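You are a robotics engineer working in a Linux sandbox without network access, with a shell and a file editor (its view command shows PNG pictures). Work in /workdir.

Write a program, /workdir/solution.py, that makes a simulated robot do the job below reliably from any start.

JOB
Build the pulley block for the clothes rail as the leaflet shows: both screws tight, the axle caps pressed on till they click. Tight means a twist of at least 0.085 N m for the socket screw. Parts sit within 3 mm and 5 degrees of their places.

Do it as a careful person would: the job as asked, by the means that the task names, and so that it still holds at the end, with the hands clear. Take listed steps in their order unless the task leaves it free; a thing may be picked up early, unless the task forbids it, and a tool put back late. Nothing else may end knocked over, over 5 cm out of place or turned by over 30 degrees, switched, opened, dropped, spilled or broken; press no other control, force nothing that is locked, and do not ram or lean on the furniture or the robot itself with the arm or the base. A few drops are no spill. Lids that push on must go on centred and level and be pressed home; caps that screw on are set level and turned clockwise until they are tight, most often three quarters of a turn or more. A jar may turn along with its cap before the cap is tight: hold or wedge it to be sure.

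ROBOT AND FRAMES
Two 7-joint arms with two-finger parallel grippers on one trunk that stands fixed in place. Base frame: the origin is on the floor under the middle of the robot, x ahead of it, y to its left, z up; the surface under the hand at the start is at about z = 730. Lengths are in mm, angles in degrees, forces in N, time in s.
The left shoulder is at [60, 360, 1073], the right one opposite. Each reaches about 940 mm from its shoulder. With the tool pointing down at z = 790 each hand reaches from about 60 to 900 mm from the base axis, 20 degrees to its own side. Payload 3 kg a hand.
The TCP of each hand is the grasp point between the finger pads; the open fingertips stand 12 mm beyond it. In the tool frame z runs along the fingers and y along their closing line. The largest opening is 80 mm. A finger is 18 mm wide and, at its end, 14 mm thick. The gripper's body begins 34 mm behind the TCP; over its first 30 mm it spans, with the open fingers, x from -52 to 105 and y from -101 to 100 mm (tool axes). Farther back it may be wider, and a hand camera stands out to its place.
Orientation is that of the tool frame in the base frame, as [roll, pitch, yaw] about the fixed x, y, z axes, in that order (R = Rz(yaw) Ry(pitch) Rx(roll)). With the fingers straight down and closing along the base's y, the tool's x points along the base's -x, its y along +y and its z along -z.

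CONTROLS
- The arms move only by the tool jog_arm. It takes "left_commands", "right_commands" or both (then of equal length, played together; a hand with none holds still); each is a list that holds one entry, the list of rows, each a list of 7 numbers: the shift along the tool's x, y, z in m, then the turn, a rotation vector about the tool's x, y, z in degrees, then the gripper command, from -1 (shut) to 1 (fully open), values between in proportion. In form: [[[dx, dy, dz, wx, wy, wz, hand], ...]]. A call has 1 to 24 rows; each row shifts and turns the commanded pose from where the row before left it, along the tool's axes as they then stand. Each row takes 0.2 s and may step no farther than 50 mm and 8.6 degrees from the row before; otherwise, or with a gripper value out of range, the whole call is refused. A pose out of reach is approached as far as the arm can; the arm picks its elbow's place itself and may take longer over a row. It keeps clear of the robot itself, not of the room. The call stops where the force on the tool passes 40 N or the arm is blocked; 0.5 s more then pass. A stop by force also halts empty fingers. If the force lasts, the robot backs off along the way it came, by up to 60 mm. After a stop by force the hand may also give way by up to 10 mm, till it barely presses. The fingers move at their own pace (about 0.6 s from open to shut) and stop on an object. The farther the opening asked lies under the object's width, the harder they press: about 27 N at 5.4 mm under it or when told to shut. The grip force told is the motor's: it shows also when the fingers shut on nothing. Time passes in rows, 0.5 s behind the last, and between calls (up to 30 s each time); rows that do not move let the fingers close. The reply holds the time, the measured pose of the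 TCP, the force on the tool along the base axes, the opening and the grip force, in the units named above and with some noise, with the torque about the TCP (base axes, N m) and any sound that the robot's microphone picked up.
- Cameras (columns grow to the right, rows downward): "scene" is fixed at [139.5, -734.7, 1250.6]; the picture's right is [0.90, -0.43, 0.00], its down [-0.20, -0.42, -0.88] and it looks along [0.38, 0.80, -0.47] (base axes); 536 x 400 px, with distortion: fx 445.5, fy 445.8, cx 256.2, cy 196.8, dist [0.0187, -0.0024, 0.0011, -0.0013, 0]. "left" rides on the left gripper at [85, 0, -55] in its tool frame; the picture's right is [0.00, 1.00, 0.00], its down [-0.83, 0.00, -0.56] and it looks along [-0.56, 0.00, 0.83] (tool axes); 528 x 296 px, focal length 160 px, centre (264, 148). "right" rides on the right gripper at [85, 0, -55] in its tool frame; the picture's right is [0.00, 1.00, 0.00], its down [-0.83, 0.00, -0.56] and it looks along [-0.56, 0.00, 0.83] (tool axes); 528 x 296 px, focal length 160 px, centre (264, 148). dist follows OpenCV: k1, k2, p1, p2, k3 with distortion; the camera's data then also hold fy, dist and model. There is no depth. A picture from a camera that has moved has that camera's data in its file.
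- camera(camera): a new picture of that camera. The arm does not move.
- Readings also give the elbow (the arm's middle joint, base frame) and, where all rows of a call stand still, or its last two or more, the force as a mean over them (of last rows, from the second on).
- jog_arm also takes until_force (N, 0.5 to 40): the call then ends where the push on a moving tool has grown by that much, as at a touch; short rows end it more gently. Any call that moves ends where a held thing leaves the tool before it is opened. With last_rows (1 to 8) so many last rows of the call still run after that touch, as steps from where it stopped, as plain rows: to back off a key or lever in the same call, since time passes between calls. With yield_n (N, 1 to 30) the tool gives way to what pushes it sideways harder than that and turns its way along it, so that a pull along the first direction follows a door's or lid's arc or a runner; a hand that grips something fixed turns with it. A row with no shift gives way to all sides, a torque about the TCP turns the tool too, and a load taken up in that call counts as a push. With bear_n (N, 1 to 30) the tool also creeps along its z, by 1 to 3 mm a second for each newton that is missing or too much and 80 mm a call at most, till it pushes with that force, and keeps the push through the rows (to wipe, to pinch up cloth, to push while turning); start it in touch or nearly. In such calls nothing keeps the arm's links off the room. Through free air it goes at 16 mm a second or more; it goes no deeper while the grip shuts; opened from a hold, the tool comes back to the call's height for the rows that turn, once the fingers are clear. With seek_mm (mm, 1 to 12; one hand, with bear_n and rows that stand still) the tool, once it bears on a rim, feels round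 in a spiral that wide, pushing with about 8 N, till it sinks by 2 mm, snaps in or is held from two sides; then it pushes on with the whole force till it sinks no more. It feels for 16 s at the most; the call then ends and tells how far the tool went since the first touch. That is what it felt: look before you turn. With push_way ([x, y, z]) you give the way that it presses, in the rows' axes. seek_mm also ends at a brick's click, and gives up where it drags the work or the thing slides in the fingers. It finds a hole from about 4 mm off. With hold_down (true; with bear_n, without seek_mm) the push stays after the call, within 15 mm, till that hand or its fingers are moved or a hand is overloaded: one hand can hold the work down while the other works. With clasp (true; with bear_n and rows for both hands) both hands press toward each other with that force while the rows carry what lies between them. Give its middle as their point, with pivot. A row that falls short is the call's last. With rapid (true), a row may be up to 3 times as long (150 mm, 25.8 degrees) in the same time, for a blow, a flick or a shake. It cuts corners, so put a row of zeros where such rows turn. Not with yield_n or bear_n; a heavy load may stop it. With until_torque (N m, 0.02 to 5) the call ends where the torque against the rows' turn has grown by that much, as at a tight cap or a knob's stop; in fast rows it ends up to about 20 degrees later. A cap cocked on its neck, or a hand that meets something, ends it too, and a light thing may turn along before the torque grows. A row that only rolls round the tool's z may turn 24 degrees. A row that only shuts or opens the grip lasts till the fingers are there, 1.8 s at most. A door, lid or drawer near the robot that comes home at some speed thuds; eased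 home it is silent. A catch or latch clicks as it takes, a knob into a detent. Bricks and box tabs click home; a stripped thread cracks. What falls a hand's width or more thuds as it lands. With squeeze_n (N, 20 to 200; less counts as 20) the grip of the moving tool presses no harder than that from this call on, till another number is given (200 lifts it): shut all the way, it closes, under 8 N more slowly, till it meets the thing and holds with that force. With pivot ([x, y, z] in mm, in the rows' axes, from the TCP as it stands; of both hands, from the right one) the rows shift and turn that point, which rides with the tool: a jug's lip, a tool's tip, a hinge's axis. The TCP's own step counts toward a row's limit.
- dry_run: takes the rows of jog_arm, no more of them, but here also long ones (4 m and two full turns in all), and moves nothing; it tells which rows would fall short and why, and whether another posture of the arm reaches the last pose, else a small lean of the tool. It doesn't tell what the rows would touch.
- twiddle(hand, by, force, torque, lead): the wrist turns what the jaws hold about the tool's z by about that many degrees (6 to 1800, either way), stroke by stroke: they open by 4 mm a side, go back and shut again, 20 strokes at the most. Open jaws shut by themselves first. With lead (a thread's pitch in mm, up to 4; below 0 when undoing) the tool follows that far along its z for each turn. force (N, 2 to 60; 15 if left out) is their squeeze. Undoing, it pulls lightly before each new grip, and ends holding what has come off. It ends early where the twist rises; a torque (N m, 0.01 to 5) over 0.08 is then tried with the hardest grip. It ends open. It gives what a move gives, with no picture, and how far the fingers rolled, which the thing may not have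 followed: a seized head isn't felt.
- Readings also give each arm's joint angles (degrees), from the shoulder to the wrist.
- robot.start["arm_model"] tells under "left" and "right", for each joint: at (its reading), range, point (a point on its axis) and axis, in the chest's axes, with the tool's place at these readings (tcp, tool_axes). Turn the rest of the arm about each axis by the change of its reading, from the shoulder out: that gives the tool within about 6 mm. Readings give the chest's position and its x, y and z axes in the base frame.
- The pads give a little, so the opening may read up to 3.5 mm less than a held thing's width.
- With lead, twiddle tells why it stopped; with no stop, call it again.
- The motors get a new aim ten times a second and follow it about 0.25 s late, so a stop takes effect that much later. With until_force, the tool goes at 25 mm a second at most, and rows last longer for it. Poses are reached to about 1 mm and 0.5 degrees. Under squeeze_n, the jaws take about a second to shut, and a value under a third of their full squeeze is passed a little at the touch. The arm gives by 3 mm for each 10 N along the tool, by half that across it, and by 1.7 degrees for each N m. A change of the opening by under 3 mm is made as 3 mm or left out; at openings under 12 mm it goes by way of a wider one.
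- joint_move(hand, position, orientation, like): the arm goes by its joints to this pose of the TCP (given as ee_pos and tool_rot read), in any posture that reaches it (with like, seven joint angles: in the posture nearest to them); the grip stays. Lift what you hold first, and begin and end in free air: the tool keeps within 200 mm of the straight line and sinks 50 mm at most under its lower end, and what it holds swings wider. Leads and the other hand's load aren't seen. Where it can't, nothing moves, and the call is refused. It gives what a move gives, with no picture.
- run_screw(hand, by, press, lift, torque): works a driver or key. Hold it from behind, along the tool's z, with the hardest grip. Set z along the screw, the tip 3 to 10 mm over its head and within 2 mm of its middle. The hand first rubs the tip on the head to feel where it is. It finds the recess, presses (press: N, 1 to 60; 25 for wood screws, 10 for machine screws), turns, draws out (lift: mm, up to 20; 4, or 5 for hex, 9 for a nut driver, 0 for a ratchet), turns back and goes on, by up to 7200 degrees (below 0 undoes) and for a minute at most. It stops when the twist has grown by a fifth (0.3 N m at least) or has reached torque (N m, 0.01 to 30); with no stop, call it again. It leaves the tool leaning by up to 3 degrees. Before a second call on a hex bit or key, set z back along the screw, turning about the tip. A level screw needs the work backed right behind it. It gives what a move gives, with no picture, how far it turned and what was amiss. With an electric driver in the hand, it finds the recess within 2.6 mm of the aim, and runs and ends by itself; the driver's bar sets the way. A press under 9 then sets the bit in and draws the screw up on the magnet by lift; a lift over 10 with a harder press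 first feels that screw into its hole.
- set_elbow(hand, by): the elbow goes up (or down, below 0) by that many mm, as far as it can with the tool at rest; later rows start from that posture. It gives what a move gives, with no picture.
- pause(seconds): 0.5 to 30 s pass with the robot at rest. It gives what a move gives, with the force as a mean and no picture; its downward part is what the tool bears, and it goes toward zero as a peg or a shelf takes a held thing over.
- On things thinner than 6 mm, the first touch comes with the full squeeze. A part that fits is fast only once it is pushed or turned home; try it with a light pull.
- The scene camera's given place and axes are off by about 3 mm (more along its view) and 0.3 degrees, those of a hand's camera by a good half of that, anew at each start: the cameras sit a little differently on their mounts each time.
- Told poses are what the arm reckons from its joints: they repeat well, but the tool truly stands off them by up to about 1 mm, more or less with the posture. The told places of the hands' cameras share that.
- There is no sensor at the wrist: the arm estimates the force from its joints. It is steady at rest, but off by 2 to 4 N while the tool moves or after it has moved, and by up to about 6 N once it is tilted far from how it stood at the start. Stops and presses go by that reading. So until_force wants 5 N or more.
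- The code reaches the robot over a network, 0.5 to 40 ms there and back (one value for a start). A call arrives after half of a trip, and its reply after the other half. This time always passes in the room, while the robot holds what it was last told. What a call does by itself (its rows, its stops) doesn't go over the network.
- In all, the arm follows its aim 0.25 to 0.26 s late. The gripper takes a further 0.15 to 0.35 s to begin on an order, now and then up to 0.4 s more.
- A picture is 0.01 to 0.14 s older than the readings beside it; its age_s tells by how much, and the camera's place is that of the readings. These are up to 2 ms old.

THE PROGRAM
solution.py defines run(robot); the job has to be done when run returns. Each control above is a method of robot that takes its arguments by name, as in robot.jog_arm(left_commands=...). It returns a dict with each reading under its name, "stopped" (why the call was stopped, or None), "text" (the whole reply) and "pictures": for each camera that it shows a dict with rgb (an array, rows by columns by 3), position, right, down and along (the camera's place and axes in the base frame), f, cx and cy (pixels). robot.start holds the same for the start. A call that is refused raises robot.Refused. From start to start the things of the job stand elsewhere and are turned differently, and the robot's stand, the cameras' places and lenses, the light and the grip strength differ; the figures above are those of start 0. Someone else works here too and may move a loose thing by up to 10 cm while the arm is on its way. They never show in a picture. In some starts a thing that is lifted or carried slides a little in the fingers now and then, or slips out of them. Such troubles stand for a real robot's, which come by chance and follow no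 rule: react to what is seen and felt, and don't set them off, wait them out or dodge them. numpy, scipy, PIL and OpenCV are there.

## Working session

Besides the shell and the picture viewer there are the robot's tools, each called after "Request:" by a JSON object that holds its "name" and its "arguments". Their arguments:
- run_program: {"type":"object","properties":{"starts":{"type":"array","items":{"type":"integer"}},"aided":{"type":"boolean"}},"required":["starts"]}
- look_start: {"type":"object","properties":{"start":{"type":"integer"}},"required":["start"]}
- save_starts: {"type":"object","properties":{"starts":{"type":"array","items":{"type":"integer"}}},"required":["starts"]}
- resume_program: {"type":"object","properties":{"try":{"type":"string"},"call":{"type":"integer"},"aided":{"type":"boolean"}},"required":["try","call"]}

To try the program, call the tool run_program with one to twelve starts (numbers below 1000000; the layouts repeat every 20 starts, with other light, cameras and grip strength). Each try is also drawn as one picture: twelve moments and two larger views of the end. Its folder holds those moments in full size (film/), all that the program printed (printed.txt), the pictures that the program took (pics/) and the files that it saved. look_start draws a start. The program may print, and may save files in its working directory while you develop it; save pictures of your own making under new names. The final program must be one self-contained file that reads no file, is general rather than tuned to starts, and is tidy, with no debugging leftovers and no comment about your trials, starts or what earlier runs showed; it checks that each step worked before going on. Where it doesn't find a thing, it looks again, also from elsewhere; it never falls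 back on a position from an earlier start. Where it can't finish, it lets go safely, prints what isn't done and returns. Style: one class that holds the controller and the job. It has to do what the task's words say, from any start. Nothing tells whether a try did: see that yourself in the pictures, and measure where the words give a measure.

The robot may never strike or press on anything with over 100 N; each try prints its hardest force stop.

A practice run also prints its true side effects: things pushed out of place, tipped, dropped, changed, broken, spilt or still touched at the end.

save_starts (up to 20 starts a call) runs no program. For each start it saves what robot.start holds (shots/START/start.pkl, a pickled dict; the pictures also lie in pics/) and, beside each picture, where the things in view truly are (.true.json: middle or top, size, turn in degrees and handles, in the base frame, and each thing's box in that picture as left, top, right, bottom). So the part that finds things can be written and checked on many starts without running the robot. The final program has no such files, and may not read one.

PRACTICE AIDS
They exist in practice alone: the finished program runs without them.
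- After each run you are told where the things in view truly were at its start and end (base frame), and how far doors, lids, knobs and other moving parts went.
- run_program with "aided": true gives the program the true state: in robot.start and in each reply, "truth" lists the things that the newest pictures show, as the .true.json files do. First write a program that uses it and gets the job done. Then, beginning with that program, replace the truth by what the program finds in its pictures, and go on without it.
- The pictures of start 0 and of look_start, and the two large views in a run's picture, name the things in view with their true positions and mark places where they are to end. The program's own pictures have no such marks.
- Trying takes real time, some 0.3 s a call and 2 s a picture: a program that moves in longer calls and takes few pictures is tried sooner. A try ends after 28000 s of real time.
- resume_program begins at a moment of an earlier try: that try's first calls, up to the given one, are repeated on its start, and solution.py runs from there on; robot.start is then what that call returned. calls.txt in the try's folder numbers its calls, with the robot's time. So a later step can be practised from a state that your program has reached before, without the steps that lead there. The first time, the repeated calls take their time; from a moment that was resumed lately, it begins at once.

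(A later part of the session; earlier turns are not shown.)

```bash
cd /workdir/dev; cat p1.py
```

```text
"""Builds the pulley block for the clothes rail. Lengths are in mm and angles in degrees."""
import itertools
from types import SimpleNamespace as Record

import cv2
import numpy as np
from scipy.ndimage import distance_transform_edt, maximum_filter1d
from scipy.spatial.distance import cdist
from scipy.spatial.transform import Rotation


TABLE, BOARD = 730, 742


def pose(position=(0, 0, 0), yaw=0, pitch=0, roll=0):
    matrix = np.eye(4)
    matrix[:3, :3] = Rotation.from_euler('xyz', [roll, pitch, yaw], degrees=True).as_matrix()
    matrix[:3, 3] = position
    return matrix


def carry(matrix, points):
    return np.asarray(points, float) @ matrix[:3, :3].T + matrix[:3, 3]


def nudged(matrix, change):
    """Shift a pose (mm) and turn it about its own origin (degrees), in the outer frame's axes."""
    result = matrix.copy()
    result[:3, :3] = Rotation.from_rotvec(change[3:6], degrees=True).as_matrix() @ matrix[:3, :3]
    result[:3, 3] += change[:3]
    return result


def offset(start, end):
    """The change by which one pose is nudged into another."""
    turn = Rotation.from_matrix(end[:3, :3] @ start[:3, :3].T).as_rotvec(degrees=True)
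    return np.r_[end[:3, 3] - start[:3, 3], turn]


def slab(x, y, z, radius=0):
    """An upright prism with rounded corners, given by its spans."""
    return (np.mean(x), np.mean(y), np.ptp(x) / 2, np.ptp(y) / 2, radius, *z)


def disc(radius, z, x=0, y=0):
    return (x, y, radius, radius, radius, *z)


def prism_distance(prisms, points, longer=0):
    x, y, half_x, half_y, radius, low, high = prisms.T
    dx = np.abs(points[..., 0, None] - x) - half_x + radius
    dy = np.abs(points[..., 1, None] - y) - half_y + radius
    side = np.hypot(np.maximum(dx, 0), np.maximum(dy, 0)) + np.minimum(np.maximum(dx, dy), 0) - radius
    end = np.maximum(low - points[..., 2, None], points[..., 2, None] - high) - longer
    return (np.hypot(np.maximum(side, 0), np.maximum(end, 0)) + np.minimum(np.maximum(side, end), 0)).min(-1)


def distance(body, points):
    """Signed distance of points, in the body's own frame, from its surface."""
    outside = prism_distance(body.solids, points)
    if len(body.holes):
        return np.maximum(outside, -prism_distance(body.holes, points, longer=0.5))
    return outside


def outline(prism, spacing):
    """Points round a prism's foot and the directions of its rim there."""
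    x, y, half_x, half_y, radius, low, _ = prism
    angles = np.radians([np.linspace(a, a + 90, 13) for a in (0, 90, 180, 270)])
    corners = np.array([[1, 1], [-1, 1], [-1, -1], [1, -1]]) * [half_x - radius, half_y - radius]
    path = (corners[:, None] + radius * np.stack([np.cos(angles), np.sin(angles)], -1)).reshape(-1, 2)
    path = np.vstack([path, path[:1]]) + [x, y]
    length = np.r_[0, np.cumsum(np.linalg.norm(np.diff(path, axis=0), axis=1))]
    count = max(12, int(length[-1] / spacing))
    marks = (np.arange(count) + 0.5) * length[-1] / count
    behind, ahead = (np.stack([np.interp(marks + d, length, path[:, 0]), np.interp(marks + d, length, path[:, 1]),
                               np.full(count, low)], -1) for d in (-0.2, 0.2))
    return (behind + ahead) / 2, (ahead - behind) * length[-1] / count / 0.4


def shape(solids, holes=(), spacing=1.5, **facts):
    """A body of upright prisms with prisms cut out of it, and points along all their rims."""
    body = Record(solids=np.array(solids, float), holes=np.array(holes, float).reshape(-1, 7), spacing=spacing, **facts)
    body.outlines = [(prism, *outline(prism, spacing)) for prism in [*body.solids, *body.holes]]
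    body.rims = np.vstack([points + [0, 0, lift] for prism, points, _ in body.outlines for lift in (0, prism[6] - prism[5])])
    body.steps = np.vstack([steps for _, _, steps in body.outlines for _ in range(2)])
    on_surface = np.abs(distance(body, body.rims)) < 0.2
    body.rims, body.steps = body.rims[on_surface], body.steps[on_surface]
    body.radius = np.linalg.norm(body.rims, axis=1).max()
    return body


def visible_edges(body, to_camera):
    """The rims and upright contours of a body that a camera can see: points and steps along them."""
    eye = np.linalg.inv(to_camera)[:3, 3]
    points, steps = [body.rims], [body.steps]
    for x, y, half_x, half_y, radius, low, high in body.solids:
        corners = np.array([[1, 1], [-1, 1], [-1, -1], [1, -1]]) * [half_x - radius, half_y - radius] + [x, y]
        if radius:
            rays = eye[:2] - corners
            gaps = np.maximum(np.linalg.norm(rays, axis=1), radius)
            angles = np.arctan2(rays[:, 1], rays[:, 0]) + np.outer([1, -1], np.arccos(radius / gaps))
            corners = np.unique((corners + radius * np.stack([np.cos(angles), np.sin(angles)], -1)).reshape(-1, 2), axis=0)
        count = max(1, round((high - low) / body.spacing))
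        heights = low + (np.arange(count) + 0.5) * (high - low) / count
        lines = np.array([[*corner, z] for corner in corners for z in heights])
        lines = lines[np.abs(distance(body, lines)) < 0.05]
        points.append(lines)
        steps.append(np.tile([0, 0, (high - low) / count], (len(lines), 1)))
    points, steps = np.vstack(points), np.vstack(steps)
    rays = eye - points
    rays /= np.linalg.norm(rays, axis=1, keepdims=True)
    marks = np.r_[0.6, np.arange(1.5, min(2 * body.radius, 45), 1.5)]
    seen = distance(body, points[:, None] + rays[:, None] * marks[:, None]).min(1) > -0.1
    return points[seen], steps[seen]


def pixels(view, points):
    """Where points in the camera's frame lie in the picture."""
    return points[..., :2] / np.maximum(points[..., 2:], 1) * view.focal + view.centre


def sample(image, spots):
    if not spots.size:
        return np.zeros(spots.shape[:-1] + image.shape[2:])
    flat = spots.reshape(-1, spots.shape[-2], 2).astype(np.float32)
    values = cv2.remap(image, flat, None, cv2.INTER_LINEAR, borderMode=cv2.BORDER_CONSTANT)
    return values.reshape(spots.shape[:-1] + image.shape[2:])


def heights_at(terrain, points):
    rows = np.clip(np.rint(points[..., 0]).astype(int), 0, terrain.shape[0] - 1)
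    columns = np.clip(np.rint(points[..., 1]).astype(int) + terrain.shape[1] // 2, 0, terrain.shape[1] - 1)
    return terrain[rows, columns]


def prism_corners(prism):
    foot = outline(prism, 3)[0]
    return np.vstack([foot, foot + [0, 0, prism[6] - prism[5]]])


def stamp(terrain, body, place):
    """Raise the terrain, a map of heights with a cell for each square millimetre, to cover a body."""
    for prism in body.solids:
        points = carry(place, prism_corners(prism))
        cells = np.rint(points[:, 1::-1] + [terrain.shape[1] // 2, 0]).astype(np.int32)
        low, high = np.clip([cells.min(0), cells.max(0) + 1], [[0], [1]], np.array(terrain.shape[::-1]) - [[1], [0]])
        patch = terrain[low[1]:high[1], low[0]:high[0]]
        cover = cv2.fillConvexPoly(np.zeros_like(patch), cv2.convexHull((cells - low).astype(np.int32)), points[:, 2].max())
        np.maximum(patch, cover, out=patch)


def hide(mask, view, points):
    """Blank the part of a picture that some points in the base frame enclose."""
    spots = pixels(view, carry(np.linalg.inv(view.camera), points))
    cv2.fillConvexPoly(mask, cv2.convexHull(np.clip(np.rint(spots), -4000, 4000).astype(np.int32)), 0)


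def hide_body(mask, view, body, place, margin):
    for prism in body.solids:
        hide(mask, view, carry(place, prism_corners(prism + margin * np.array([0, 0, 1, 1, 1, -1, 1]))))


def drawn_edges(view, body, to_camera, terrain=None):
    """Visible edge points of a body with their pixels, normals and weights in the picture."""
    points, steps = visible_edges(body, to_camera)
    spots = pixels(view, carry(to_camera, points))
    along = pixels(view, carry(to_camera, points + steps)) - spots
    lengths = np.linalg.norm(along, axis=1) + 1e-6
    normals = along[:, ::-1] * [1, -1] / lengths[:, None]
    overlap = np.exp(-0.5 * cdist(spots, spots, 'sqeuclidean') / 1.2 ** 2) * (normals @ normals.T) ** 2 @ lengths
    weights = lengths / np.maximum(1, overlap / 3)
    if terrain is not None:
        world = carry(view.camera @ to_camera, points)
        rays = world[:, None] + (view.camera[:3, 3] - world)[:, None] * np.linspace(0.005, 0.6, 50)[:, None]
        weights = weights * (heights_at(terrain, rays) < rays[..., 2] + 2).all(1)
    return Record(points=points, spots=spots, normals=normals, weights=weights)


def ramp(values, low, high):
    return np.clip((values - low) / (high - low), 0, 1)


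def colour_maps(view, board_colour):
    """How much each pixel looks like each of the parts' materials, judged against the board."""
    logs = np.log(view.image + 6) - board_colour
    red, blue = logs[..., 0] - logs[..., 1], logs[..., 2] - logs[..., 1]
    window = int(np.clip(75 * view.focal / (view.camera[2, 3] - TABLE), 20, 100)) * 2 + 1
    around = np.log(cv2.medianBlur(view.image.astype(np.uint8), window) + 6.0) - board_colour
    bright = logs[..., 1] - around[..., 1]
    neutral = ramp(np.abs(red - blue), 0.4, 0.2) * ramp(np.abs(red + blue - 0.1), 0.3, 0.2)
    unlike = np.linalg.norm(logs - around - bright[..., None], axis=2)
    maps = {'red': ramp(red + blue, 0.25, 0.45) * ramp(red, 0.3, 0.5),
            'blue': ramp(blue, 0.14, 0.28),
            'yellow': np.maximum(ramp(red + blue, -0.05, -0.25), ramp(bright, 0.5, 0.8) * ramp(red + blue, 0.06, 0)),
            'white': ramp(bright, 0.15, 0.4) * neutral,
            'black': ramp(bright, -0.15, -0.45) * neutral,
            'steel': np.maximum(ramp(np.abs(bright), 0.1, 0.3), ramp(unlike, 0.05, 0.12)) * neutral,
            'wood': ramp(bright, 0.1, 0.3) * ramp(red - blue, 0.15, 0.25)}
    return {name: values.astype(np.float32) for name, values in maps.items()}


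def edge_support(views, body, place, shifts=np.zeros((1, 3)), reach=1.0, terrain=None):
    """For each shift of a body, the share of its edges in view that the pictures show, and their length."""
    shown, length = np.zeros(len(shifts)), np.zeros(len(shifts))
    for view in views:
        to_view = np.linalg.inv(view.camera)
        edges = drawn_edges(view, body, to_view @ place, terrain)
        spots = pixels(view, carry(to_view, carry(place, edges.points) + shifts[:, None]))
        sides = spots + reach * edges.normals, spots - reach * edges.normals
        first, second = (sample(view.image, side) for side in sides)
        contrast = (((first - second) / (first + second + 20)) ** 2).sum(-1)
        support = contrast / (contrast + 0.12 ** 2 * reach)
        if view.colours:
            support *= 0.5 + 0.5 * np.maximum(*(sample(view.colours[body.colour], side) for side in sides))
        weights = edges.weights * (sample(view.clear, spots) > 0.99)
        shown += (support * weights).sum(1)
        length += weights.sum(1)
    return shown / (length + 10), length


def fit_edges(pairs, relative, spread, widths=(2.0, 1.0, 0.7), terrain=None):
    """Find the parameters under which the bodies' edges lie on the pictures' edges.

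    pairs: (view, body); relative(parameters): each body's pose in its camera; spread: how far
    each parameter may be off; widths: the search range of each round, in pixels.
    """
    spread = np.asarray(spread, float)
    free = np.flatnonzero(spread)
    found = np.zeros(len(spread))
    for width in widths:
        offsets = np.arange(-3 * width - 1, 3 * width + 1.01, 0.25)
        moved = [relative(found + 0.01 * spread[k] * np.eye(len(spread))[k]) for k in free]
        slopes, profiles, weights = [], [], []
        for index, ((view, body), to_camera) in enumerate(zip(pairs, relative(found))):
            edges = drawn_edges(view, body, to_camera, terrain)
            slopes.append(np.stack([((pixels(view, carry(poses[index], edges.points)) - edges.spots) * edges.normals).sum(1)
                                    for poses in moved], 1) * 100)
            colours = sample(view.image, edges.spots[:, None] + edges.normals[:, None] * offsets[:, None])
            rises = (colours[:, 4:] - colours[:, :-4]) / (colours.mean(1, keepdims=True) + 10)
            profiles.append(np.linalg.norm(rises, axis=2))
            weights.append(edges.weights * (sample(view.clear, edges.spots) > 0.99))
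        slopes, profiles, weights = np.vstack(slopes), np.vstack(profiles), np.concatenate(weights)
        offsets, before = offsets[2:-2], found[free] / spread[free]
        change = np.zeros(len(free))
        for _ in range(12):
            near = np.exp(-0.5 * ((offsets - (slopes @ change)[:, None]) / width) ** 2)
            votes = (profiles / 0.12) ** 4 * near + 1e-9
            targets = votes @ offsets / votes.sum(1)
            strength = (profiles * near).max(1)
            trust = weights * strength ** 2 / (strength ** 2 + 0.15 ** 2)
            trust = trust / (1 + ((targets - slopes @ change) / width) ** 2) / width ** 2 * 0.2
            change = np.linalg.solve((slopes.T * trust) @ slopes + np.eye(len(free)), slopes.T @ (trust * targets) - before)
        found[free] += change * spread[free]
    return found


def lean_of(place):
    """The angle between a pose's z axis and the vertical."""
    return np.degrees(np.arccos(np.clip(place[2, 2], -1, 1)))


def grid(span, step):
    marks = np.arange(-(span // step), span // step + 1) * step
    return np.array([(x, y, 0.0) for x in marks for y in marks])


def settle_on_edges(views, body, place, spread, terrain):
    """Refine a pose; gives it with the share and the length of its edges that the pictures show."""
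    spread = [*spread[:5], 0 if body.round and lean_of(place) % 180 < 1 else spread[5]]
    change = fit_edges([(view, body) for view in views],
                       lambda change: [np.linalg.inv(view.camera) @ nudged(place, change) for view in views],
                       spread, terrain=terrain)
    place = nudged(place, change)
    share, length = edge_support(views, body, place, terrain=terrain)
    return Record(body=body, place=place, middle=carry(place, body.middle), share=share[0],
                  merit=(share[0] - 0.3) * length[0] ** 0.5, seat=None, level=not spread[3])


def confirm(views, body, place, terrain, span=3):
    """Find a body within a few millimetres of a pose that it is expected to have."""
    shifts = grid(span, 1)
    best = shifts[np.argmax(edge_support(views, body, place, shifts, terrain=terrain)[0])]
    return settle_on_edges(views, body, nudged(place, [*best, 0, 0, 0]), [2, 2, 0.5, 0, 0, 3], terrain)


def sits_at(views, fit, place, play, terrain):
    """Whether a body that was found near a seat is in it, and not beside it or askew on the rim of a pocket."""
    if np.linalg.norm(fit.place[:3, 3] - place[:3, 3]) > play:
        return False
    return not fit.body.pocketed or lean_of(settle_on_edges(views, fit.body, fit.place, [1, 1, 1.5, 6, 6, 2], terrain).place) < 5.3


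def slid_along(views, body, place):
    """The pose of a long body, shifted along its length to where the pictures show the most of it."""
    reach = max(0, int(body.radius) - 25)
    shifts = np.outer(np.arange(-reach, reach + 1), place[:3, np.argmax(np.ptp(body.rims, axis=0))])
    share, length = edge_support(views, body, place, shifts, reach=1.8)
    return nudged(place, [*shifts[np.argmax((share - 0.3) * length ** 0.5)], 0, 0, 0])


def recognise(views, body, near, terrain, span, axis=None):
    """Find how a body rests near a point: standing, lying, upside down or leaning on something. Its axis may be known."""
    rests, leans = body.rests, body.leans
    if axis is not None:
        along = pose(yaw=np.degrees(np.arctan2(axis[1], axis[0])), pitch=np.degrees(np.arccos(axis[2])))
        rests, leans = [rest for rest in rests if abs(rest[:3, 2] @ axis) > 0.97], [along, along @ pose(pitch=180)]
    ground = cv2.erode(terrain, np.ones((5, 5)))
    uneven = np.ptp(heights_at(terrain, near + grid(body.radius + 3, 3))) > 3
    step = np.mean([np.linalg.norm(view.camera[:3, 3] - near) / view.focal for view in views]) * 1.5
    shifts, guesses = grid(span, step), []
    for stable, attitude in [(True, a) for a in rests] + [(False, a) for a in leans if uneven or not rests]:
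        rims, places = carry(attitude, body.rims), near - carry(attitude, body.middle) + shifts
        places[:, 2] = (heights_at(ground, rims[::2] + places[:, None]) - rims[::2, 2]).max(1)
        place = nudged(attitude, [*np.median(places, 0), 0, 0, 0])
        share, length = edge_support(views, body, place, places - place[:3, 3], reach=1.8)
        merits = (share - 0.3) * length ** 0.5
        guesses.append((merits.max(), stable, nudged(attitude, [*places[np.argmax(merits)], 0, 0, 0])))
    guesses.sort(key=lambda guess: -guess[0])
    fits = [settle_on_edges(views, body, slid_along(views, body, place), [3, 3, 0.5, 0, 0, 8], terrain)
            for _, _, place in [guess for guess in guesses if guess[1]][:4]]
    for _, _, place in [guess for guess in guesses if not guess[1]][:4]:
        fit = settle_on_edges(views, body, slid_along(views, body, place), [3, 3, 3, 8, 8, 8], terrain)
        fit.merit *= 0.92
        if all(abs(lean_of(fit.place) - lean_of(rest)) > 8 for rest in rests):
            fits.append(fit)
    fits.sort(key=lambda fit: -fit.merit)
    fits[0].rivals = fits[1:]  # DEV
    return fits[0]


def fit_held(view, body, tool, hold):
    """How a thing sits in the fingers, from a picture: it may have slid down between the pads and tilted."""
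    pads, slides = tool @ pose((0, 0, 5)), np.r_[0, np.arange(2.5, 12.5, 0.5)]
    shares, lengths = edge_support([view], body, tool @ hold, np.outer(slides, [0, 0, -1]))
    slide = slides[np.argmax(shares * (lengths + 10) / (lengths[0] + 10) + 0.05 * (slides == 0))]
    guess = np.linalg.inv(pads) @ raised(tool @ hold, -slide)
    change = fit_edges([(view, body)], lambda change: [np.linalg.inv(view.camera) @ pads @ nudged(np.eye(4), change) @ guess],
                       [0.7, 0.7, 0.5, 2, 2, 0] if slide else [0.7, 0.7, 0, 0, 0, 0], (2, 1.4, 1, 0.7))
    return np.linalg.inv(tool) @ pads @ nudged(np.eye(4), change) @ guess


def fit_tip(view, body, tool, hold, slack):
    """How a thin rod sits in the fingers, from where a picture shows its tip.

    The rod is told by being unlike its background, as its highlight would pass for an edge. A swing
    toward or away from the camera is harder to see than one across, and counts only beyond a slack angle.
    """
    logs = np.log(view.image + 6) - np.log(cv2.medianBlur(np.uint8(view.image), 15) + 6.0)
    bright = logs.mean(2)
    unlike = np.float32(np.tanh(np.hypot(np.linalg.norm(logs - bright[..., None], axis=2) / 0.12, bright / 0.5)))
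    to_camera, (radius, end) = np.linalg.inv(view.camera) @ tool, body.tip
    pivot, tip = carry(hold, [(0, 0, body.grip), (0, 0, end)])
    ways = np.array([np.cross(hold[:3, 2], [0, 1, 0]), [0, 1, 0]])
    swings = np.mgrid[-9:10:0.2, -4:4:0.2].reshape(2, -1).T
    around = np.mgrid[-6:6.1:0.5, -6:6.1:0.5].reshape(2, -1).T
    outside = np.hypot(around[:, 0], 1.3 * np.minimum(around[:, 1], 0)) - radius * view.focal / carry(to_camera, tip)[2]
    pattern = -outside * np.exp(-0.5 * (outside / 1.2) ** 2) * np.where(around[:, 1] > 0, 0.4, 1)
    pattern /= np.where(pattern > 0, pattern[pattern > 0].sum(), -pattern[pattern < 0].sum())
    likeness = sample(unlike, pixels(view, carry(to_camera, tip + swings @ ways))[:, None] + around) @ pattern
    swing = swings[np.argmax(likeness - 0.001 * (swings ** 2).sum(1))]
    fit_tip.last = swing, likeness.max()  # DEV
    angles = np.degrees(swing / (body.grip - end))
    turn = np.cross(angles * [abs(angles[0]) > slack, abs(swing[1]) > 0.7] @ ways, hold[:3, 2])
    return nudged(pose(pivot), [0, 0, 0, *turn]) @ pose(-pivot) @ hold


def news_in(view, earlier):
    """How much each pixel of a picture differs from an earlier one that was taken from about the same place."""
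    rows, columns = np.indices(view.clear.shape)
    rays = np.dstack([(np.dstack([columns, rows]) - view.centre) / view.focal, np.ones(rows.shape)])
    spots = pixels(earlier, carry(np.linalg.inv(earlier.camera) @ view.camera, 230 * rays))
    now, before, window = np.log(view.image + 6), np.log(sample(earlier.image, spots) + 6), np.ones((3, 3))
    now -= cv2.medianBlur(np.uint8(np.clip(128 + 100 * (now - before), 0, 255)), 41) / np.float32(100) - 1.28
    change = np.maximum(now - cv2.dilate(before, window), cv2.erode(before, window) - now).max(2)
    return ramp(change, 0.04, 0.14) * view.clear * sample(earlier.clear, spots)


def favour_news(view, earlier):
    """Play down the colours in a picture wherever an earlier one showed the same."""
    news = cv2.dilate(news_in(view, earlier), np.ones((3, 3)))
    view.colours = {name: colour * (0.25 + 0.75 * news) for name, colour in view.colours.items()}


def trace_rod(views, earlier, near, terrain, chance):
    """Search at random for a short rod that some pictures show and earlier ones do not; votes: in how many it is new."""
    news = [cv2.GaussianBlur(news_in(*pair), (0, 0), 1.2) for pair in zip(views, earlier)]
    ground = cv2.erode(terrain, np.ones((3, 3)))

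    def votes(points):
        return sum(sample(change, pixels(view, carry(np.linalg.inv(view.camera), points))) for view, change in zip(views, news))

    cells = np.stack([near + grid(260, 3)] * 3)
    cells[..., 2] = heights_at(ground, cells) + [[4], [13], [23]]
    cells = cells.reshape(-1, 3)[np.argsort(-votes(cells).ravel())[:150]]
    rods = np.hstack([cells.repeat(150, 0), chance.normal(size=(22500, 3))])
    for scatter in 4, 3, 2, 1.5, 1, 0.6, 0.3, 0:
        rods[:, 3:] /= np.linalg.norm(rods[:, 3:], axis=1, keepdims=True)
        axes = rods[:, None, :3] + rods[:, None, 3:] * np.linspace(-22, 22, 15)[:, None]
        gaps = (axes[..., 2] - heights_at(ground, axes)).min(1) - 1 - 4 * np.hypot(rods[:, 3], rods[:, 4])
        scores = votes(axes).mean(1) - 0.1 * np.maximum(np.abs(gaps) - 1.5, 0)
        rods = rods[np.argsort(-scores)[:150]].repeat(30, 0)
        rods += scatter * chance.normal(size=rods.shape) * [1, 1, 1, 0.05, 0.05, 0.05]
    return Record(middle=rods[0, :3], axis=rods[0, 3:], votes=scores.max())


def colour_peaks(views, body, area, known, count):
    """The cells of an area (rows by columns of base points, 3 mm apart) most like a body in colour."""
    total, seen = np.zeros(area.shape[:2], np.float32), np.zeros(area.shape[:2], np.float32)
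    for view in views:
        colour = view.colours[body.colour].copy()
        for other in known:
            if other.body.colour == body.colour:
                hide_body(colour, view, other.body, other.place, 2.5)
        spots = pixels(view, carry(np.linalg.inv(view.camera), area))
        weight = sample(view.clear, spots) / (((area - view.camera[:3, 3]) ** 2).sum(-1) / 300 ** 2)
        total += sample(colour, spots) * weight
        seen += weight
    likeness = total / (seen + 0.05) * (area[..., 2] < 800)
    size = min(body.radius, 25) / 3
    likeness = cv2.GaussianBlur(likeness, (0, 0), 0.55 * size) - 0.5 * cv2.GaussianBlur(likeness, (0, 0), 1.5 * size)
    peaks = []
    while len(peaks) < count and likeness.max() > 0.06:
        peaks.append(area[np.unravel_index(np.argmax(likeness), likeness.shape)])
        likeness[np.linalg.norm(area - peaks[-1], axis=2) < 1.3 * body.radius] = 0
    return peaks


def best_views(views, point):
    """The pictures in the order of how well they show a point."""
    def drawback(view):
        spot = pixels(view, carry(np.linalg.inv(view.camera), [point]))
        return np.linalg.norm(view.camera[:3, 3] - point) + 1000 * (sample(view.clear, spot)[0] < 0.9)
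    return sorted(views, key=drawback)


def hand_view(shot, tool, width, mount, board_colour):
    """A hand camera's picture with the camera's pose and a mask of what the fingers leave clear."""
    told = pose(shot['position'])
    told[:3, :3] = Rotation.from_matrix(np.stack([shot['right'], shot['down'], shot['along']], 1)).as_matrix()
    view = Record(image=cv2.GaussianBlur(np.float32(shot['rgb']), (0, 0), 0.6), focal=shot['f'],
                  centre=np.array([shot['cx'], shot['cy']]) - 0.5, tool=tool, told=told, camera=told @ mount, colours=None)
    view.clear = np.zeros(view.image.shape[:2], np.float32)
    view.clear[2:-16, 2:-2] = 1
    for side in 1, -1:
        finger = [[x, side * (width / 2 + y), z] for x in (-11, 11) for y, z in ((-1, 13), (17, 13), (-1, -36), (30, -36))]
        hide(view.clear, view, carry(tool, finger))
    if board_colour is not None:
        view.colours = colour_maps(view, board_colour)
    return view


def colour_of(views, points):
    """The median hue that the pictures show at some points, as logarithms against green."""
    logs = []
    for view in views:
        spots = pixels(view, carry(np.linalg.inv(view.camera), points))
        logs.append(np.log(sample(view.image, spots) + 6)[sample(view.clear, spots) > 0.99])
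    logs = np.vstack(logs)
    return np.median(logs - logs[:, 1:2], 0)
```

```bash
cd /workdir/dev; cat p_shapes.py p_hand.py p_bench.py; cat lg.sh; cat ed.py; cat build.py; cat devlog.py; ls ../; ls ../runs 2>/dev/null | tail -30
```

```text
def attitudes(leans, step=20, turn=360):
    return [pose(yaw=yaw, pitch=lean) for lean in leans for yaw in (range(0, turn, step) if lean % 180 else [0])]


def part(name, colour, solids, holes, **facts):
    """A thing that the robot handles.

    rests and leans: how it may lie on level and on uneven ground; grip: the height on its axis at which
    it is held; width: what the fingers span there; spins: the yaws of the hand on it; turns: the yaws in
    which it fits; stands: whether it keeps upright by itself; two_ended: whether either end may be up;
    tip: the radius and the height of a thin end; pocketed: whether its seat is a pocket;
    clear and sure: the share of its edges that a picture has to show in a seat and elsewhere;
    play: how far from its seat it may seem to be.
    """
    usual = dict(middle=(0, 0, 0), round=True, spins=range(0, 360, 15), turns=range(0, 360, 15), stands=True, two_ended=False, tip=None,
                 pocketed=False, clear=0.35, sure=0.42, play=3.5)
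    return shape(solids, holes, name=name, colour=colour, **{**usual, **facts})


def sheave(name, colour, radius):
    return part(name, colour, [disc(radius, (5.7, 7.5)), disc(radius, (-7.5, -5.7)), disc(radius - 6, (-5.7, 5.7))],
                [disc(8.2, (-7.5, 7.5))], rests=attitudes([0]) + attitudes([90], 15, 180), leans=attitudes([15, 30, 48], 30),
                grip=1.5, width=2 * radius, two_ended=True)


PLATE = slab((-26, 26), (-87, 91), (-6, 6), 14)
AXLE_HOLES = [disc(5.2, (-6, 6), y=25), disc(5.2, (-6, 6), y=-25)]
LOWER_CHEEK = part('lower cheek', 'black', [PLATE],
                   AXLE_HOLES + [disc(3, (-6, 2), y=71), disc(3, (-6, 2), y=-65), disc(10.5, (2, 6), y=-65),
                                 slab((-15.3, 15.3), (55.3, 87.5), (2, 6))], spacing=2, round=False)
UPPER_CHEEK = part('upper cheek', 'wood', [PLATE], AXLE_HOLES + [disc(3.3, (-6, 6), y=71), disc(3.3, (-6, 6), y=-65)],
                   rests=[pose(yaw=yaw) for yaw in range(-88, 89, 4)],
                   leans=[pose((0, 0, 0), yaw, *tilt) for yaw in range(-48, 49, 6) for size in (12, 30, -12, -30) for tilt in ((size, 0), (0, size))]
                   + [pose(yaw=yaw, pitch=pitch) for yaw in range(-12, 13, 6) for pitch in (48, 66, -48, -66)],
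                   spacing=2, round=False, grip=-2, width=52, spins=(90, 270), turns=[0], sure=0.35)
AXLE = part('axle', 'steel', [disc(5, (-22, 22)), disc(4, (-23, 23))], [], rests=attitudes([0, 90], 10, 180), leans=attitudes([40, 55, 72], 15),
            grip=10, width=10, stands=False, two_ended=True, play=2.5)
SCREW = part('socket screw', 'steel', [disc(3, (-23, 17)), disc(5, (17, 23))], [disc(2.6, (19, 23))],
             rests=attitudes([0, 87, 180], 10), leans=attitudes([40, 55, 70, 105, 120, 135], 15), grip=19.3, width=10, stands=False,
             tip=(3, -22), clear=0.33, play=4.5)
BUSH = part('flanged bush', 'yellow', [disc(12, (-8.75, -6.75)), disc(8, (-6.75, 8.75))], [disc(5.2, (-8.75, 8.75))],
            rests=attitudes([0, 104, 180]), leans=attitudes([20, 40, 75, 140], 30), grip=2.25, width=16)
LARGE_SHEAVE = sheave('large sheave', 'white', 25)
SMALL_SHEAVE = sheave('small sheave', 'red', 20)
SPACER = part('spacer', 'blue', [disc(9.8, (-11, 11))], [disc(3.3, (-11, 11))], rests=attitudes([0]) + attitudes([90], 15, 180),
              leans=attitudes([25, 60], 30), grip=5, width=19.6, two_ended=True, pocketed=True, play=2.5)
CAP = part('axle cap', 'black', [disc(9.3, (-6.5, 4.5)), disc(8, (4.5, 6.5))], [disc(5, (-6.5, 3))],
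           rests=attitudes([0, 90, 180]), leans=attitudes([30, 60, 120, 150], 30), grip=2, width=18.6, sure=0.5)
EYE = part('hanging eye', 'blue', [slab((-15, 15), (-15, 15), (-11, 11)), disc(15, (-3.5, 3.5), y=32.5)],
           [disc(3.3, (-11, 11)), disc(8, (-3.5, 3.5), y=32.5)],
           rests=[pose(yaw=yaw, pitch=pitch) for yaw in range(0, 360, 15) for pitch in (0, 90)],
           leans=[pose(yaw=yaw, roll=roll) for yaw in range(0, 360, 15) for roll in (-17, 20)],
           middle=(0, 11, 0), round=False, grip=6, width=30, spins=range(0, 360, 90), turns=[0], pocketed=True, play=2.5)
DRIVER = part('hex screwdriver', 'yellow', [disc(13.2, (-26.5, 35)), disc(10.8, (35, 40)), disc(2.2, (-98, -26.5))], [],
              rests=attitudes([90], 10), leans=attitudes([60, 74, 103, 114], 10), grip=10, width=27, spins=np.arange(22.5, 360, 45),
              stands=False, tip=(2.4, -96.3), play=8)
DRIVER_TIP = (0, 0, -98)

# The bench's frame has its origin on the floor under the middle between the lower cheek's axle holes.
FIXTURES = Record(solids=np.array(
    [slab((-215, 155), (-289, 291), (TABLE, BOARD)),
     slab((-39, 39), (-45, 46), (BOARD, 748)), slab((-9, 9), (-96, 100), (BOARD, 748)), slab((82, 114), (-72, 75), (BOARD, 752)),
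     slab((-95, -10), (153, 179), (BOARD, 762)), slab((-45, 35), (-177, -151), (BOARD, 762)), slab((50, 80), (-269, -239), (BOARD, 790))]
    + [slab((178 + (z - TABLE) / 2, 330), (-340, 340), (z, z + 5)) for z in range(TABLE, 995, 5)]))
CHEEKS = [(LOWER_CHEEK, (0, 0, 748)), (UPPER_CHEEK, (98, 0, 758))]
DRIVER_HOME = (65, -254, 844)
RACKED = [(AXLE, (-25, 166, 769)), (AXLE, (-80, 166, 769)), (SCREW, (-30, -164, 769)), (SCREW, (20, -164, 769)), (DRIVER, DRIVER_HOME)]
LOOSE = [EYE, LARGE_SHEAVE, SMALL_SHEAVE, SPACER, BUSH, BUSH, CAP, CAP]
STACK = [(AXLE, (0, 25, 769)), (AXLE, (0, -25, 769)), (BUSH, (0, 25, 762.75)), (BUSH, (0, -25, 762.75)),
         (LARGE_SHEAVE, (0, 25, 763.5)), (SMALL_SHEAVE, (0, -25, 763.5)), (EYE, (0, 71, 761)), (SPACER, (0, -65, 761))]
COVER_SEAT = (0, 0, 778)
SCREW_SEATS = [(0, 71, 772.5), (0, -65, 772.5)]
CAP_SEATS = [(0, 25, 792), (0, -25, 792)]
TIGHT_HEAD = 790
SIDES = {'left': 1, 'right': -1}
SHOULDERS = {'left': (60, 360), 'right': (60, -360)}
DOWN = np.diag([-1.0, 1, -1, 1])
CAMERA_IN_HAND = (85, 0, -55)
FLANGE_IN_HAND = (0, 0, -207)
FINGERTIP = 12


def tool_pose(position, yaw=0, pitch=0, roll=0):
    """The pose of a hand. Without turns it points down with its camera toward the robot; pitch raises the camera."""
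    return pose(position, yaw, pitch, roll) @ DOWN


def raised(place, height):
    return nudged(place, [0, 0, height, 0, 0, 0])


def hop(count):
    """A small step aside for a repeated try; the steps fill a growing disc."""
    return 0.65 * count ** 0.5 * np.array([np.cos(2.4 * count), np.sin(2.4 * count), 0, 0, 0, 0])


def reach_to(hand, point):
    return np.hypot(*(point[:2] - SHOULDERS[hand]))


def easy_yaw(hand, point):
    """The yaw at a point that leaves the wrist in the middle of its range."""
    x, y = point[:2] - SHOULDERS[hand]
    return np.degrees(np.arctan2(y, x)) - 45 * SIDES[hand]


def tool_angles(hand, tool):
    """Yaw, pitch and roll of a hand, the yaw counted on through the wrist's range."""
    axes = tool @ DOWN
    yaw, pitch, roll = np.degrees(np.arctan2([axes[1, 0], -axes[2, 0], axes[2, 1]], [axes[0, 0], np.hypot(*axes[:2, 0]), axes[2, 2]]))
    easy = easy_yaw(hand, tool[:3, 3])
    return np.array([easy + (yaw - easy + 180) % 360 - 180, pitch, roll])


def box_points(x, y, z, spacing):
    axes = [np.linspace(low, high, int(np.ceil((high - low) / spacing)) + 1) for low, high in (x, y, z)]
    points = np.stack(np.meshgrid(*axes), -1).reshape(-1, 3)
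    return points[((points == points.min(0)) | (points == points.max(0))).any(1)]


GRIPPER = np.vstack([box_points((-25, 25), (-104, 104), (-110, -32), 9), box_points((-54, -20), (-27, 27), (-82, -42), 8),
                     box_points((20, 108), (-20, 20), (-102, -46), 8), box_points((-36, 36), (-94, 94), (-152, -106), 12),
                     *(outline(disc(radius, (z, z)), 12)[0] for radius, z in
                       [(48, -98), (48, -125), (48, -150), (48, -175), (110, -190), (110, -230), (110, -270)])])


def hand_points(shut, opened):
    """Points all over a hand whose fingers travel between two openings."""
    finger = np.vstack([box_points((-9, 9), (shut / 2, opened / 2 + 14), (-10, 12), 4),
                        box_points((-11, 11), (shut / 2, opened / 2 + 26), (-34, -10), 6)])
    return np.vstack([GRIPPER, finger, finger * [1, -1, 1]])


def clearance(terrain, points, place):
    """How far the points of something at a pose are above the terrain."""
    points = carry(place, points)
    return (points[:, 2] - heights_at(terrain, points)).min()


def widened(terrain, margin):
    return cv2.dilate(terrain, np.ones((2 * margin + 1, 2 * margin + 1)))


def room_on(free):
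    """For each cell of a terrain, how far it is from the nearest one that is not free."""
    return distance_transform_edt(free[::4, ::4]).repeat(4, 0).repeat(4, 1) * 4
def match_bench(view):
    """The bench's frame, from the dark and the light cheek side by side in a picture; None if they are not in it."""
    xs, ys = np.meshgrid(np.arange(250, 900, 2.0), np.arange(-450, 450, 2.0), indexing='ij')
    area = np.stack([xs, ys, 0 * xs + 759], -1)
    spots = pixels(view, carry(np.linalg.inv(view.camera), area))
    plan, clear = np.log(sample(view.image.mean(2), spots) + 6), sample(view.clear, spots) > 0.99
    plan[~clear] = np.median(plan[clear])
    plan -= cv2.blur(plan, (41, 41))
    window, yaws, scores = grid(110, 2).reshape(111, 111, 3), range(-45, 46, 3), []
    for yaw in yaws:
        local = carry(pose(yaw=-yaw), window) + [49, 0, 0]
        masks = [np.float32(distance(body, local - [*home[:2], 0]) < 0) for body, home in CHEEKS]
        dark, light = (cv2.filter2D(np.clip(plan, -0.3, 0.3), -1, mask / mask.sum()) for mask in masks)
        scores.append(light - dark)
    scores = np.array(scores)
    for _ in range(4):
        turn, row, column = np.unravel_index(np.argmax(scores), scores.shape)
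        scores[:, np.linalg.norm(area - area[row, column], axis=2) < 40] = -1
        frame = pose([*area[row, column, :2], 0], yaws[turn]) @ pose((-49, 0, 0))
        frame = nudged(frame, fit_edges([(view, body) for body, _ in CHEEKS],
                                        lambda change: [np.linalg.inv(view.camera) @ nudged(frame, change) @ pose(home) for _, home in CHEEKS],
                                        [5, 5, 0, 0, 0, 3], (3, 2, 1)))
        match_bench.score = min(edge_support([view], body, frame @ pose(home))[0][0] for body, home in CHEEKS); match_bench.n = _  # DEV
        if all(edge_support([view], body, frame @ pose(home))[0][0] > 0.48 for body, home in CHEEKS):
            return frame
    return None


def fit_mount(views, frame):
    """How a camera is off its told pose, and the bench's frame, from pictures of the cheeks."""
    def poses(values):
        return [nudged(frame, [*values[6:8], 0, 0, 0, values[8]]) @ pose(CHEEKS[0][1]),
                nudged(frame, [*values[9:12], 0, 0, values[12]]) @ pose(CHEEKS[1][1])]

    def relative(values):
        return [np.linalg.inv(view.told @ nudged(np.eye(4), values[:6])) @ place for view in views for place in poses(values)]

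    values = fit_edges([(view, body) for view in views for body, _ in CHEEKS], relative,
                       [2, 2, 2, 0.2, 0.2, 0.2, 3, 3, 1, 3, 3, 0.1, 1], (6, 4, 3, 2, 1, 0.7, 0.7))
    return nudged(np.eye(4), values[:6]), raised(poses(values)[0], -CHEEKS[0][1][2])
#!/bin/bash
# lg.sh RUN FROM TO
awk -v a=$2 -v b=$3 '$1>=a && $1<=b' /workdir/runs/$1/log.txt | grep -v -E "  pic |dry_run" | sed -e "s/[a-z]* joints allow[^]]*\]//; s/{'bear_n': 8}/B/; s/{'until_force': \([0-9]*\)}/U\1/; s/HELD truth-est/H/; s/truth-est/T/; s/  */ /g; s/jog //; s/stopped in row.*/STOP/; s/stops so far.*//; s/ Mz [-0-9.]* / /; s/array//g; s/ lean 0 / /; s/ [0-9.]*s$//; s/\[ /[/g" | cut -c1-${4:-170}
def sub(path, old, new):
    s=open(path).read(); assert s.count(old)==1,(path,old,s.count(old)); open(path,'w').write(s.replace(old,new))
def between(path,a,b,new):
    s=open(path).read(); i=s.index(a); j=s.index(b,i); open(path,'w').write(s[:i]+new+s[j:])
"""build.py [final | extra.py]"""
import sys, os
os.chdir(os.path.dirname(os.path.abspath(__file__)))
text = '\n\n\n'.join(open(f).read().strip('\n') for f in ('p1.py', 'p_shapes.py', 'p_hand.py', 'p_bench.py', 'p2.py')) + '\n'
open('core.py', 'w').write(text)
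if sys.argv[1:] == ['final']:
    text = ''.join(l for l in text.splitlines(True) if not l.rstrip().endswith('# DEV'))
else:
    text += '\n\n' + open('devlog.py').read() + ''.join('\n\n' + open(f).read() for f in sys.argv[1:])
compile(text, 'solution.py', 'exec')
open('../solution.py', 'w').write(text)
print(len(text.splitlines()), 'lines')
import pickle as _pickle, time as _time, traceback as _tb


def _install_logging():
    L = open('log.txt', 'w', buffering=1)
    S = Record(n=0, truth={}, b=None, pics=[], crops=[], depth=0, t0=_time.process_time())
    np.set_printoptions(suppress=True, precision=1, linewidth=200)
    def log(*a): print('%4d %6.1f' % (S.n, S.b.reading['clock']), *a, file=L)
    def things(r):
        T = r.get('truth')
        return [] if T is None else T['things'] if isinstance(T, dict) else T
    def truth_of(name, p):
        c = [t for t in S.truth.values() if t['name'] == name]
        if not c: return ''
        t = min(c, key=lambda t: np.linalg.norm(np.array(t['centre']) - p))
        return 'truth-est %s tilt %d yaw %d' % (np.array(t['centre']) - p, t['tilt'], t['yaw'])
    def centre(body, place): return carry(place, {'hanging eye': (0, 16.25, 0), 'hex screwdriver': (0, 0, -29), 'upper cheek': (0, 2, 0), 'lower cheek': (0, 2, 0)}.get(body.name, (0, 0, 0)))
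    class Spy:
        def __init__(s, r): s.r = r; s.start = r.start; s.Refused = r.Refused
        def __getattr__(s, name):
            def call(**kw):
                S.n += 1
                if S.b.reading['clock'] > LIMIT: raise TimeoutError('dev limit')
                r = getattr(s.r, name)(**kw); b = S.b; h = b.hand
                if things(r): S.truth = dict(enumerate(things(r)))
                extra = ' | '.join(l for l in r['text'].split('\n') if not l.startswith(('left_', 'right_', 'chest', 'clock', 'truth')) and 'joints allow' not in l)
                if name == 'jog_arm':
                    b.reading = r; held = ''
                    if b.held: held = 'HELD ' + truth_of(b.held.thing.body.name, centre(b.held.thing.body, b.tool() @ b.held.hold))
                    log('  jog', h[0], len(kw[h + '_commands'][0]), {k: v for k, v in kw.items() if 'comm' not in k} or '', np.array(r[h + '_ee_pos']), tool_angles(h, b.tool()),
                        'F', r[h + '_contact_force'], 'Mz', r[h + '_moment'][2], 'w', r[h + '_width'], held, extra[:110])
                elif name == 'camera':
                    S.pics.append(dict(n=S.n, hand=h, tool=b.tool(), width=b.read('width'), mount=b.mount[h], colour=b.board_colour.get(h), truth=things(r),
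                                       shot={k: v for k, v in r['pictures'][h].items() if k != 'rgb'}, frame=b.frames.get(h),
                                       held=b.held and (b.held.thing.body.name, b.held.hold), things=[(t.body.name, t.place) for t in b.things]))
                    log('  pic', len(S.pics) - 1, h)
                else: log('  ' + name, {k: v for k, v in r.items() if k not in ('text', 'truth', 'pictures')}, r['text'][:300])
                return r
            return call
    def crop(views, fit, title):
        for view in views[-3:]:
            e = drawn_edges(view, fit.body, np.linalg.inv(view.camera) @ fit.place)
            if not len(e.spots): continue
            c = (e.spots.max(0) + e.spots.min(0)) / 2; k = min(4, 150 / (np.ptp(e.spots, axis=0).max() + 12))
            M = np.float32([[-k, 0, 80 + k * c[0]], [0, -k, 80 + k * c[1]]])
            im = (255 * np.clip(cv2.warpAffine(view.image, M, (160, 160), flags=cv2.INTER_CUBIC) / 255, 0, 1) ** 0.65).astype(np.uint8)
            for u in (e.spots @ M[:, :2].T + M[:, 2])[::2]:
                if 0 <= u[0] < 159 and 0 <= u[1] < 159: im[int(u[1] + .5), int(u[0] + .5)] = (255, 0, 255)
            cv2.putText(im, '%d %s %.2f' % (S.n, title, fit.share), (1, 11), 0, .38, (0, 255, 255), 1)
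            S.crops.append(im)
    def wrap_fit(name):
        f = globals()[name]
        def g(views, body, *a, **k):
            t = _time.process_time(); fit = f(views, body, *a, **k); p = centre(body, fit.place)
            log('   ', name, len(views), body.name, p, 'moved', (fit.place - a[0])[:3, 3] if name == 'confirm' else '', 'lean %.0f share %.2f merit %.1f' % (lean_of(fit.place), fit.share, fit.merit),
                [(round(lean_of(g.place)), round(float(g.merit), 1)) for g in getattr(fit, 'rivals', [])[:3]] or '', truth_of(body.name, p), '%.1fs' % (_time.process_time() - t))
            if fit.share > .3 or name == 'confirm': crop(views if name != 'confirm' or len(views) < 3 else [], fit, name[:3])
            return fit
        globals()[name] = g
    wrap_fit('confirm'); wrap_fit('recognise')
    def wrap(name, after=None):
        f = getattr(PulleyBuilder, name)
        def g(b, *a, **k):
            log(name.upper(), b.hand, *[getattr(x, 'name', None) or getattr(getattr(x, 'body', None), 'name', None) or (x if isinstance(x, (tuple, str)) else '') for x in a])
            try: r = f(b, *a, **k)
            except Exception as e:
                if not getattr(e, 'seen', 0): log('SNAG', repr(e)); e.seen = 1
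                raise
            if after: after(b, r, *a)
            return r
        setattr(PulleyBuilder, name, g)
    for name in ('fit', 'run_in', 'tighten', 'press', 'find', 'insert', 'set_down', 'check_seated', 'spot_loose_parts', 'cover', 'search', 'sweep', 'overlook'): wrap(name)
    def wrap_held():
        f = fit_held
        def g(view, body, tool, hold):
            H = f(view, body, tool, hold); P = tool @ H; tip = [0, 0, body.solids[:, 5].min()]; sh = edge_support([view], body, P)[0][0]
            log('    sight', body.name, 'tip', (carry(P, tip) - carry(tool @ hold, tip)), 'lean %.1f share %.2f' % (lean_of(P), sh), truth_of(body.name, centre(body, P)))
            crop([view], Record(body=body, place=P, share=sh), 'held'); return H
        globals()['fit_held'] = g
        f2 = fit_tip
        def g2(view, body, tool, hold, slack):
            H = f2(view, body, tool, hold, slack); P = tool @ H
            log('    tip', body.name, g2.last[0], '%.2f' % g2.last[1], 'slack', slack, 'lean %.1f' % lean_of(P), truth_of(body.name, centre(body, P)))
            crop([view], Record(body=body, place=P, share=g2.last[1]), 'tip'); return H
        globals()['fit_tip'] = g2
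    wrap_held()
    def wrap_trace():
        f = trace_rod
        def g(*a):
            r = f(*a); p, ax = r.middle, r.axis; log('    trace', p, 'lean %.0f yaw %.0f score %.2f' % (np.degrees(np.arccos(abs(ax[2]))), np.degrees(np.arctan2(ax[1], ax[0])), r.votes), truth_of('axle', p), truth_of('socket screw', p)); return r
        globals()['trace_rod'] = g
    wrap_trace()
    wrap('sight', lambda b, r, target, *a, **k: log('    host', offset(target, r)[[0, 1, 5]]))
    wrap('take', lambda b, r, thing, ways, views: log('  ways', len(ways), ways and ('cost %.0f' % ways[0].cost, tool_angles(b.hand, ways[0].tool), tool_angles(b.hand, ways[0].target @ np.linalg.inv(ways[0].hold)), 'lean %.0f' % lean_of(ways[0].target))))
    wrap('calibrate', lambda b, r: log('  mount', b.mount[b.hand][:3, 3], 'frame', b.frame()[:2, 3], '%.2f' % np.degrees(b.frame()[1, 0]), truth_of('lower cheek', carry(b.frame(), (0, 2, 748))), 'score', match_bench.score))
    def run(robot):
        b = S.b = PulleyBuilder(Spy(robot)); b.log = log; b.S = S
        try: MAIN(b)
        except Exception: log(_tb.format_exc()); print(_tb.format_exc()[-300:])
        finally:
            log('END cpu %.0f' % (_time.process_time() - S.t0))
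            _pickle.dump(S.pics, open('pics.pkl', 'wb'))
            for k in range(0, len(S.crops), 60):
                c = S.crops[k:k + 60]; c += [c[0] * 0] * (-len(c) % 10)
                cv2.imwrite('crops%d.jpg' % (k // 60), np.vstack([np.hstack(c[i:i + 10]) for i in range(0, len(c), 10)])[..., ::-1])
    globals()['run'] = run


LIMIT = 1500
PulleyBuilder.ATTEMPTS = 7
def MAIN(b): b.build()


_install_logging()
a.png
b.png
dev
layouts.txt
m0.png
m1.png
pics
runs
shots
solution.py
start0
028_start198
028_start199
028_start200
028_start201
028_start202
028_start203
029_start204
029_start205
029_start206
029_start207
029_start208
029_start209
029_start210
029_start211
029_start212
029_start213
029_start214
029_start215
030_start216
030_start217
030_start218
030_start219
030_start220
030_start221
030_start222
030_start223
030_start224
030_start225
030_start226
030_start227
```

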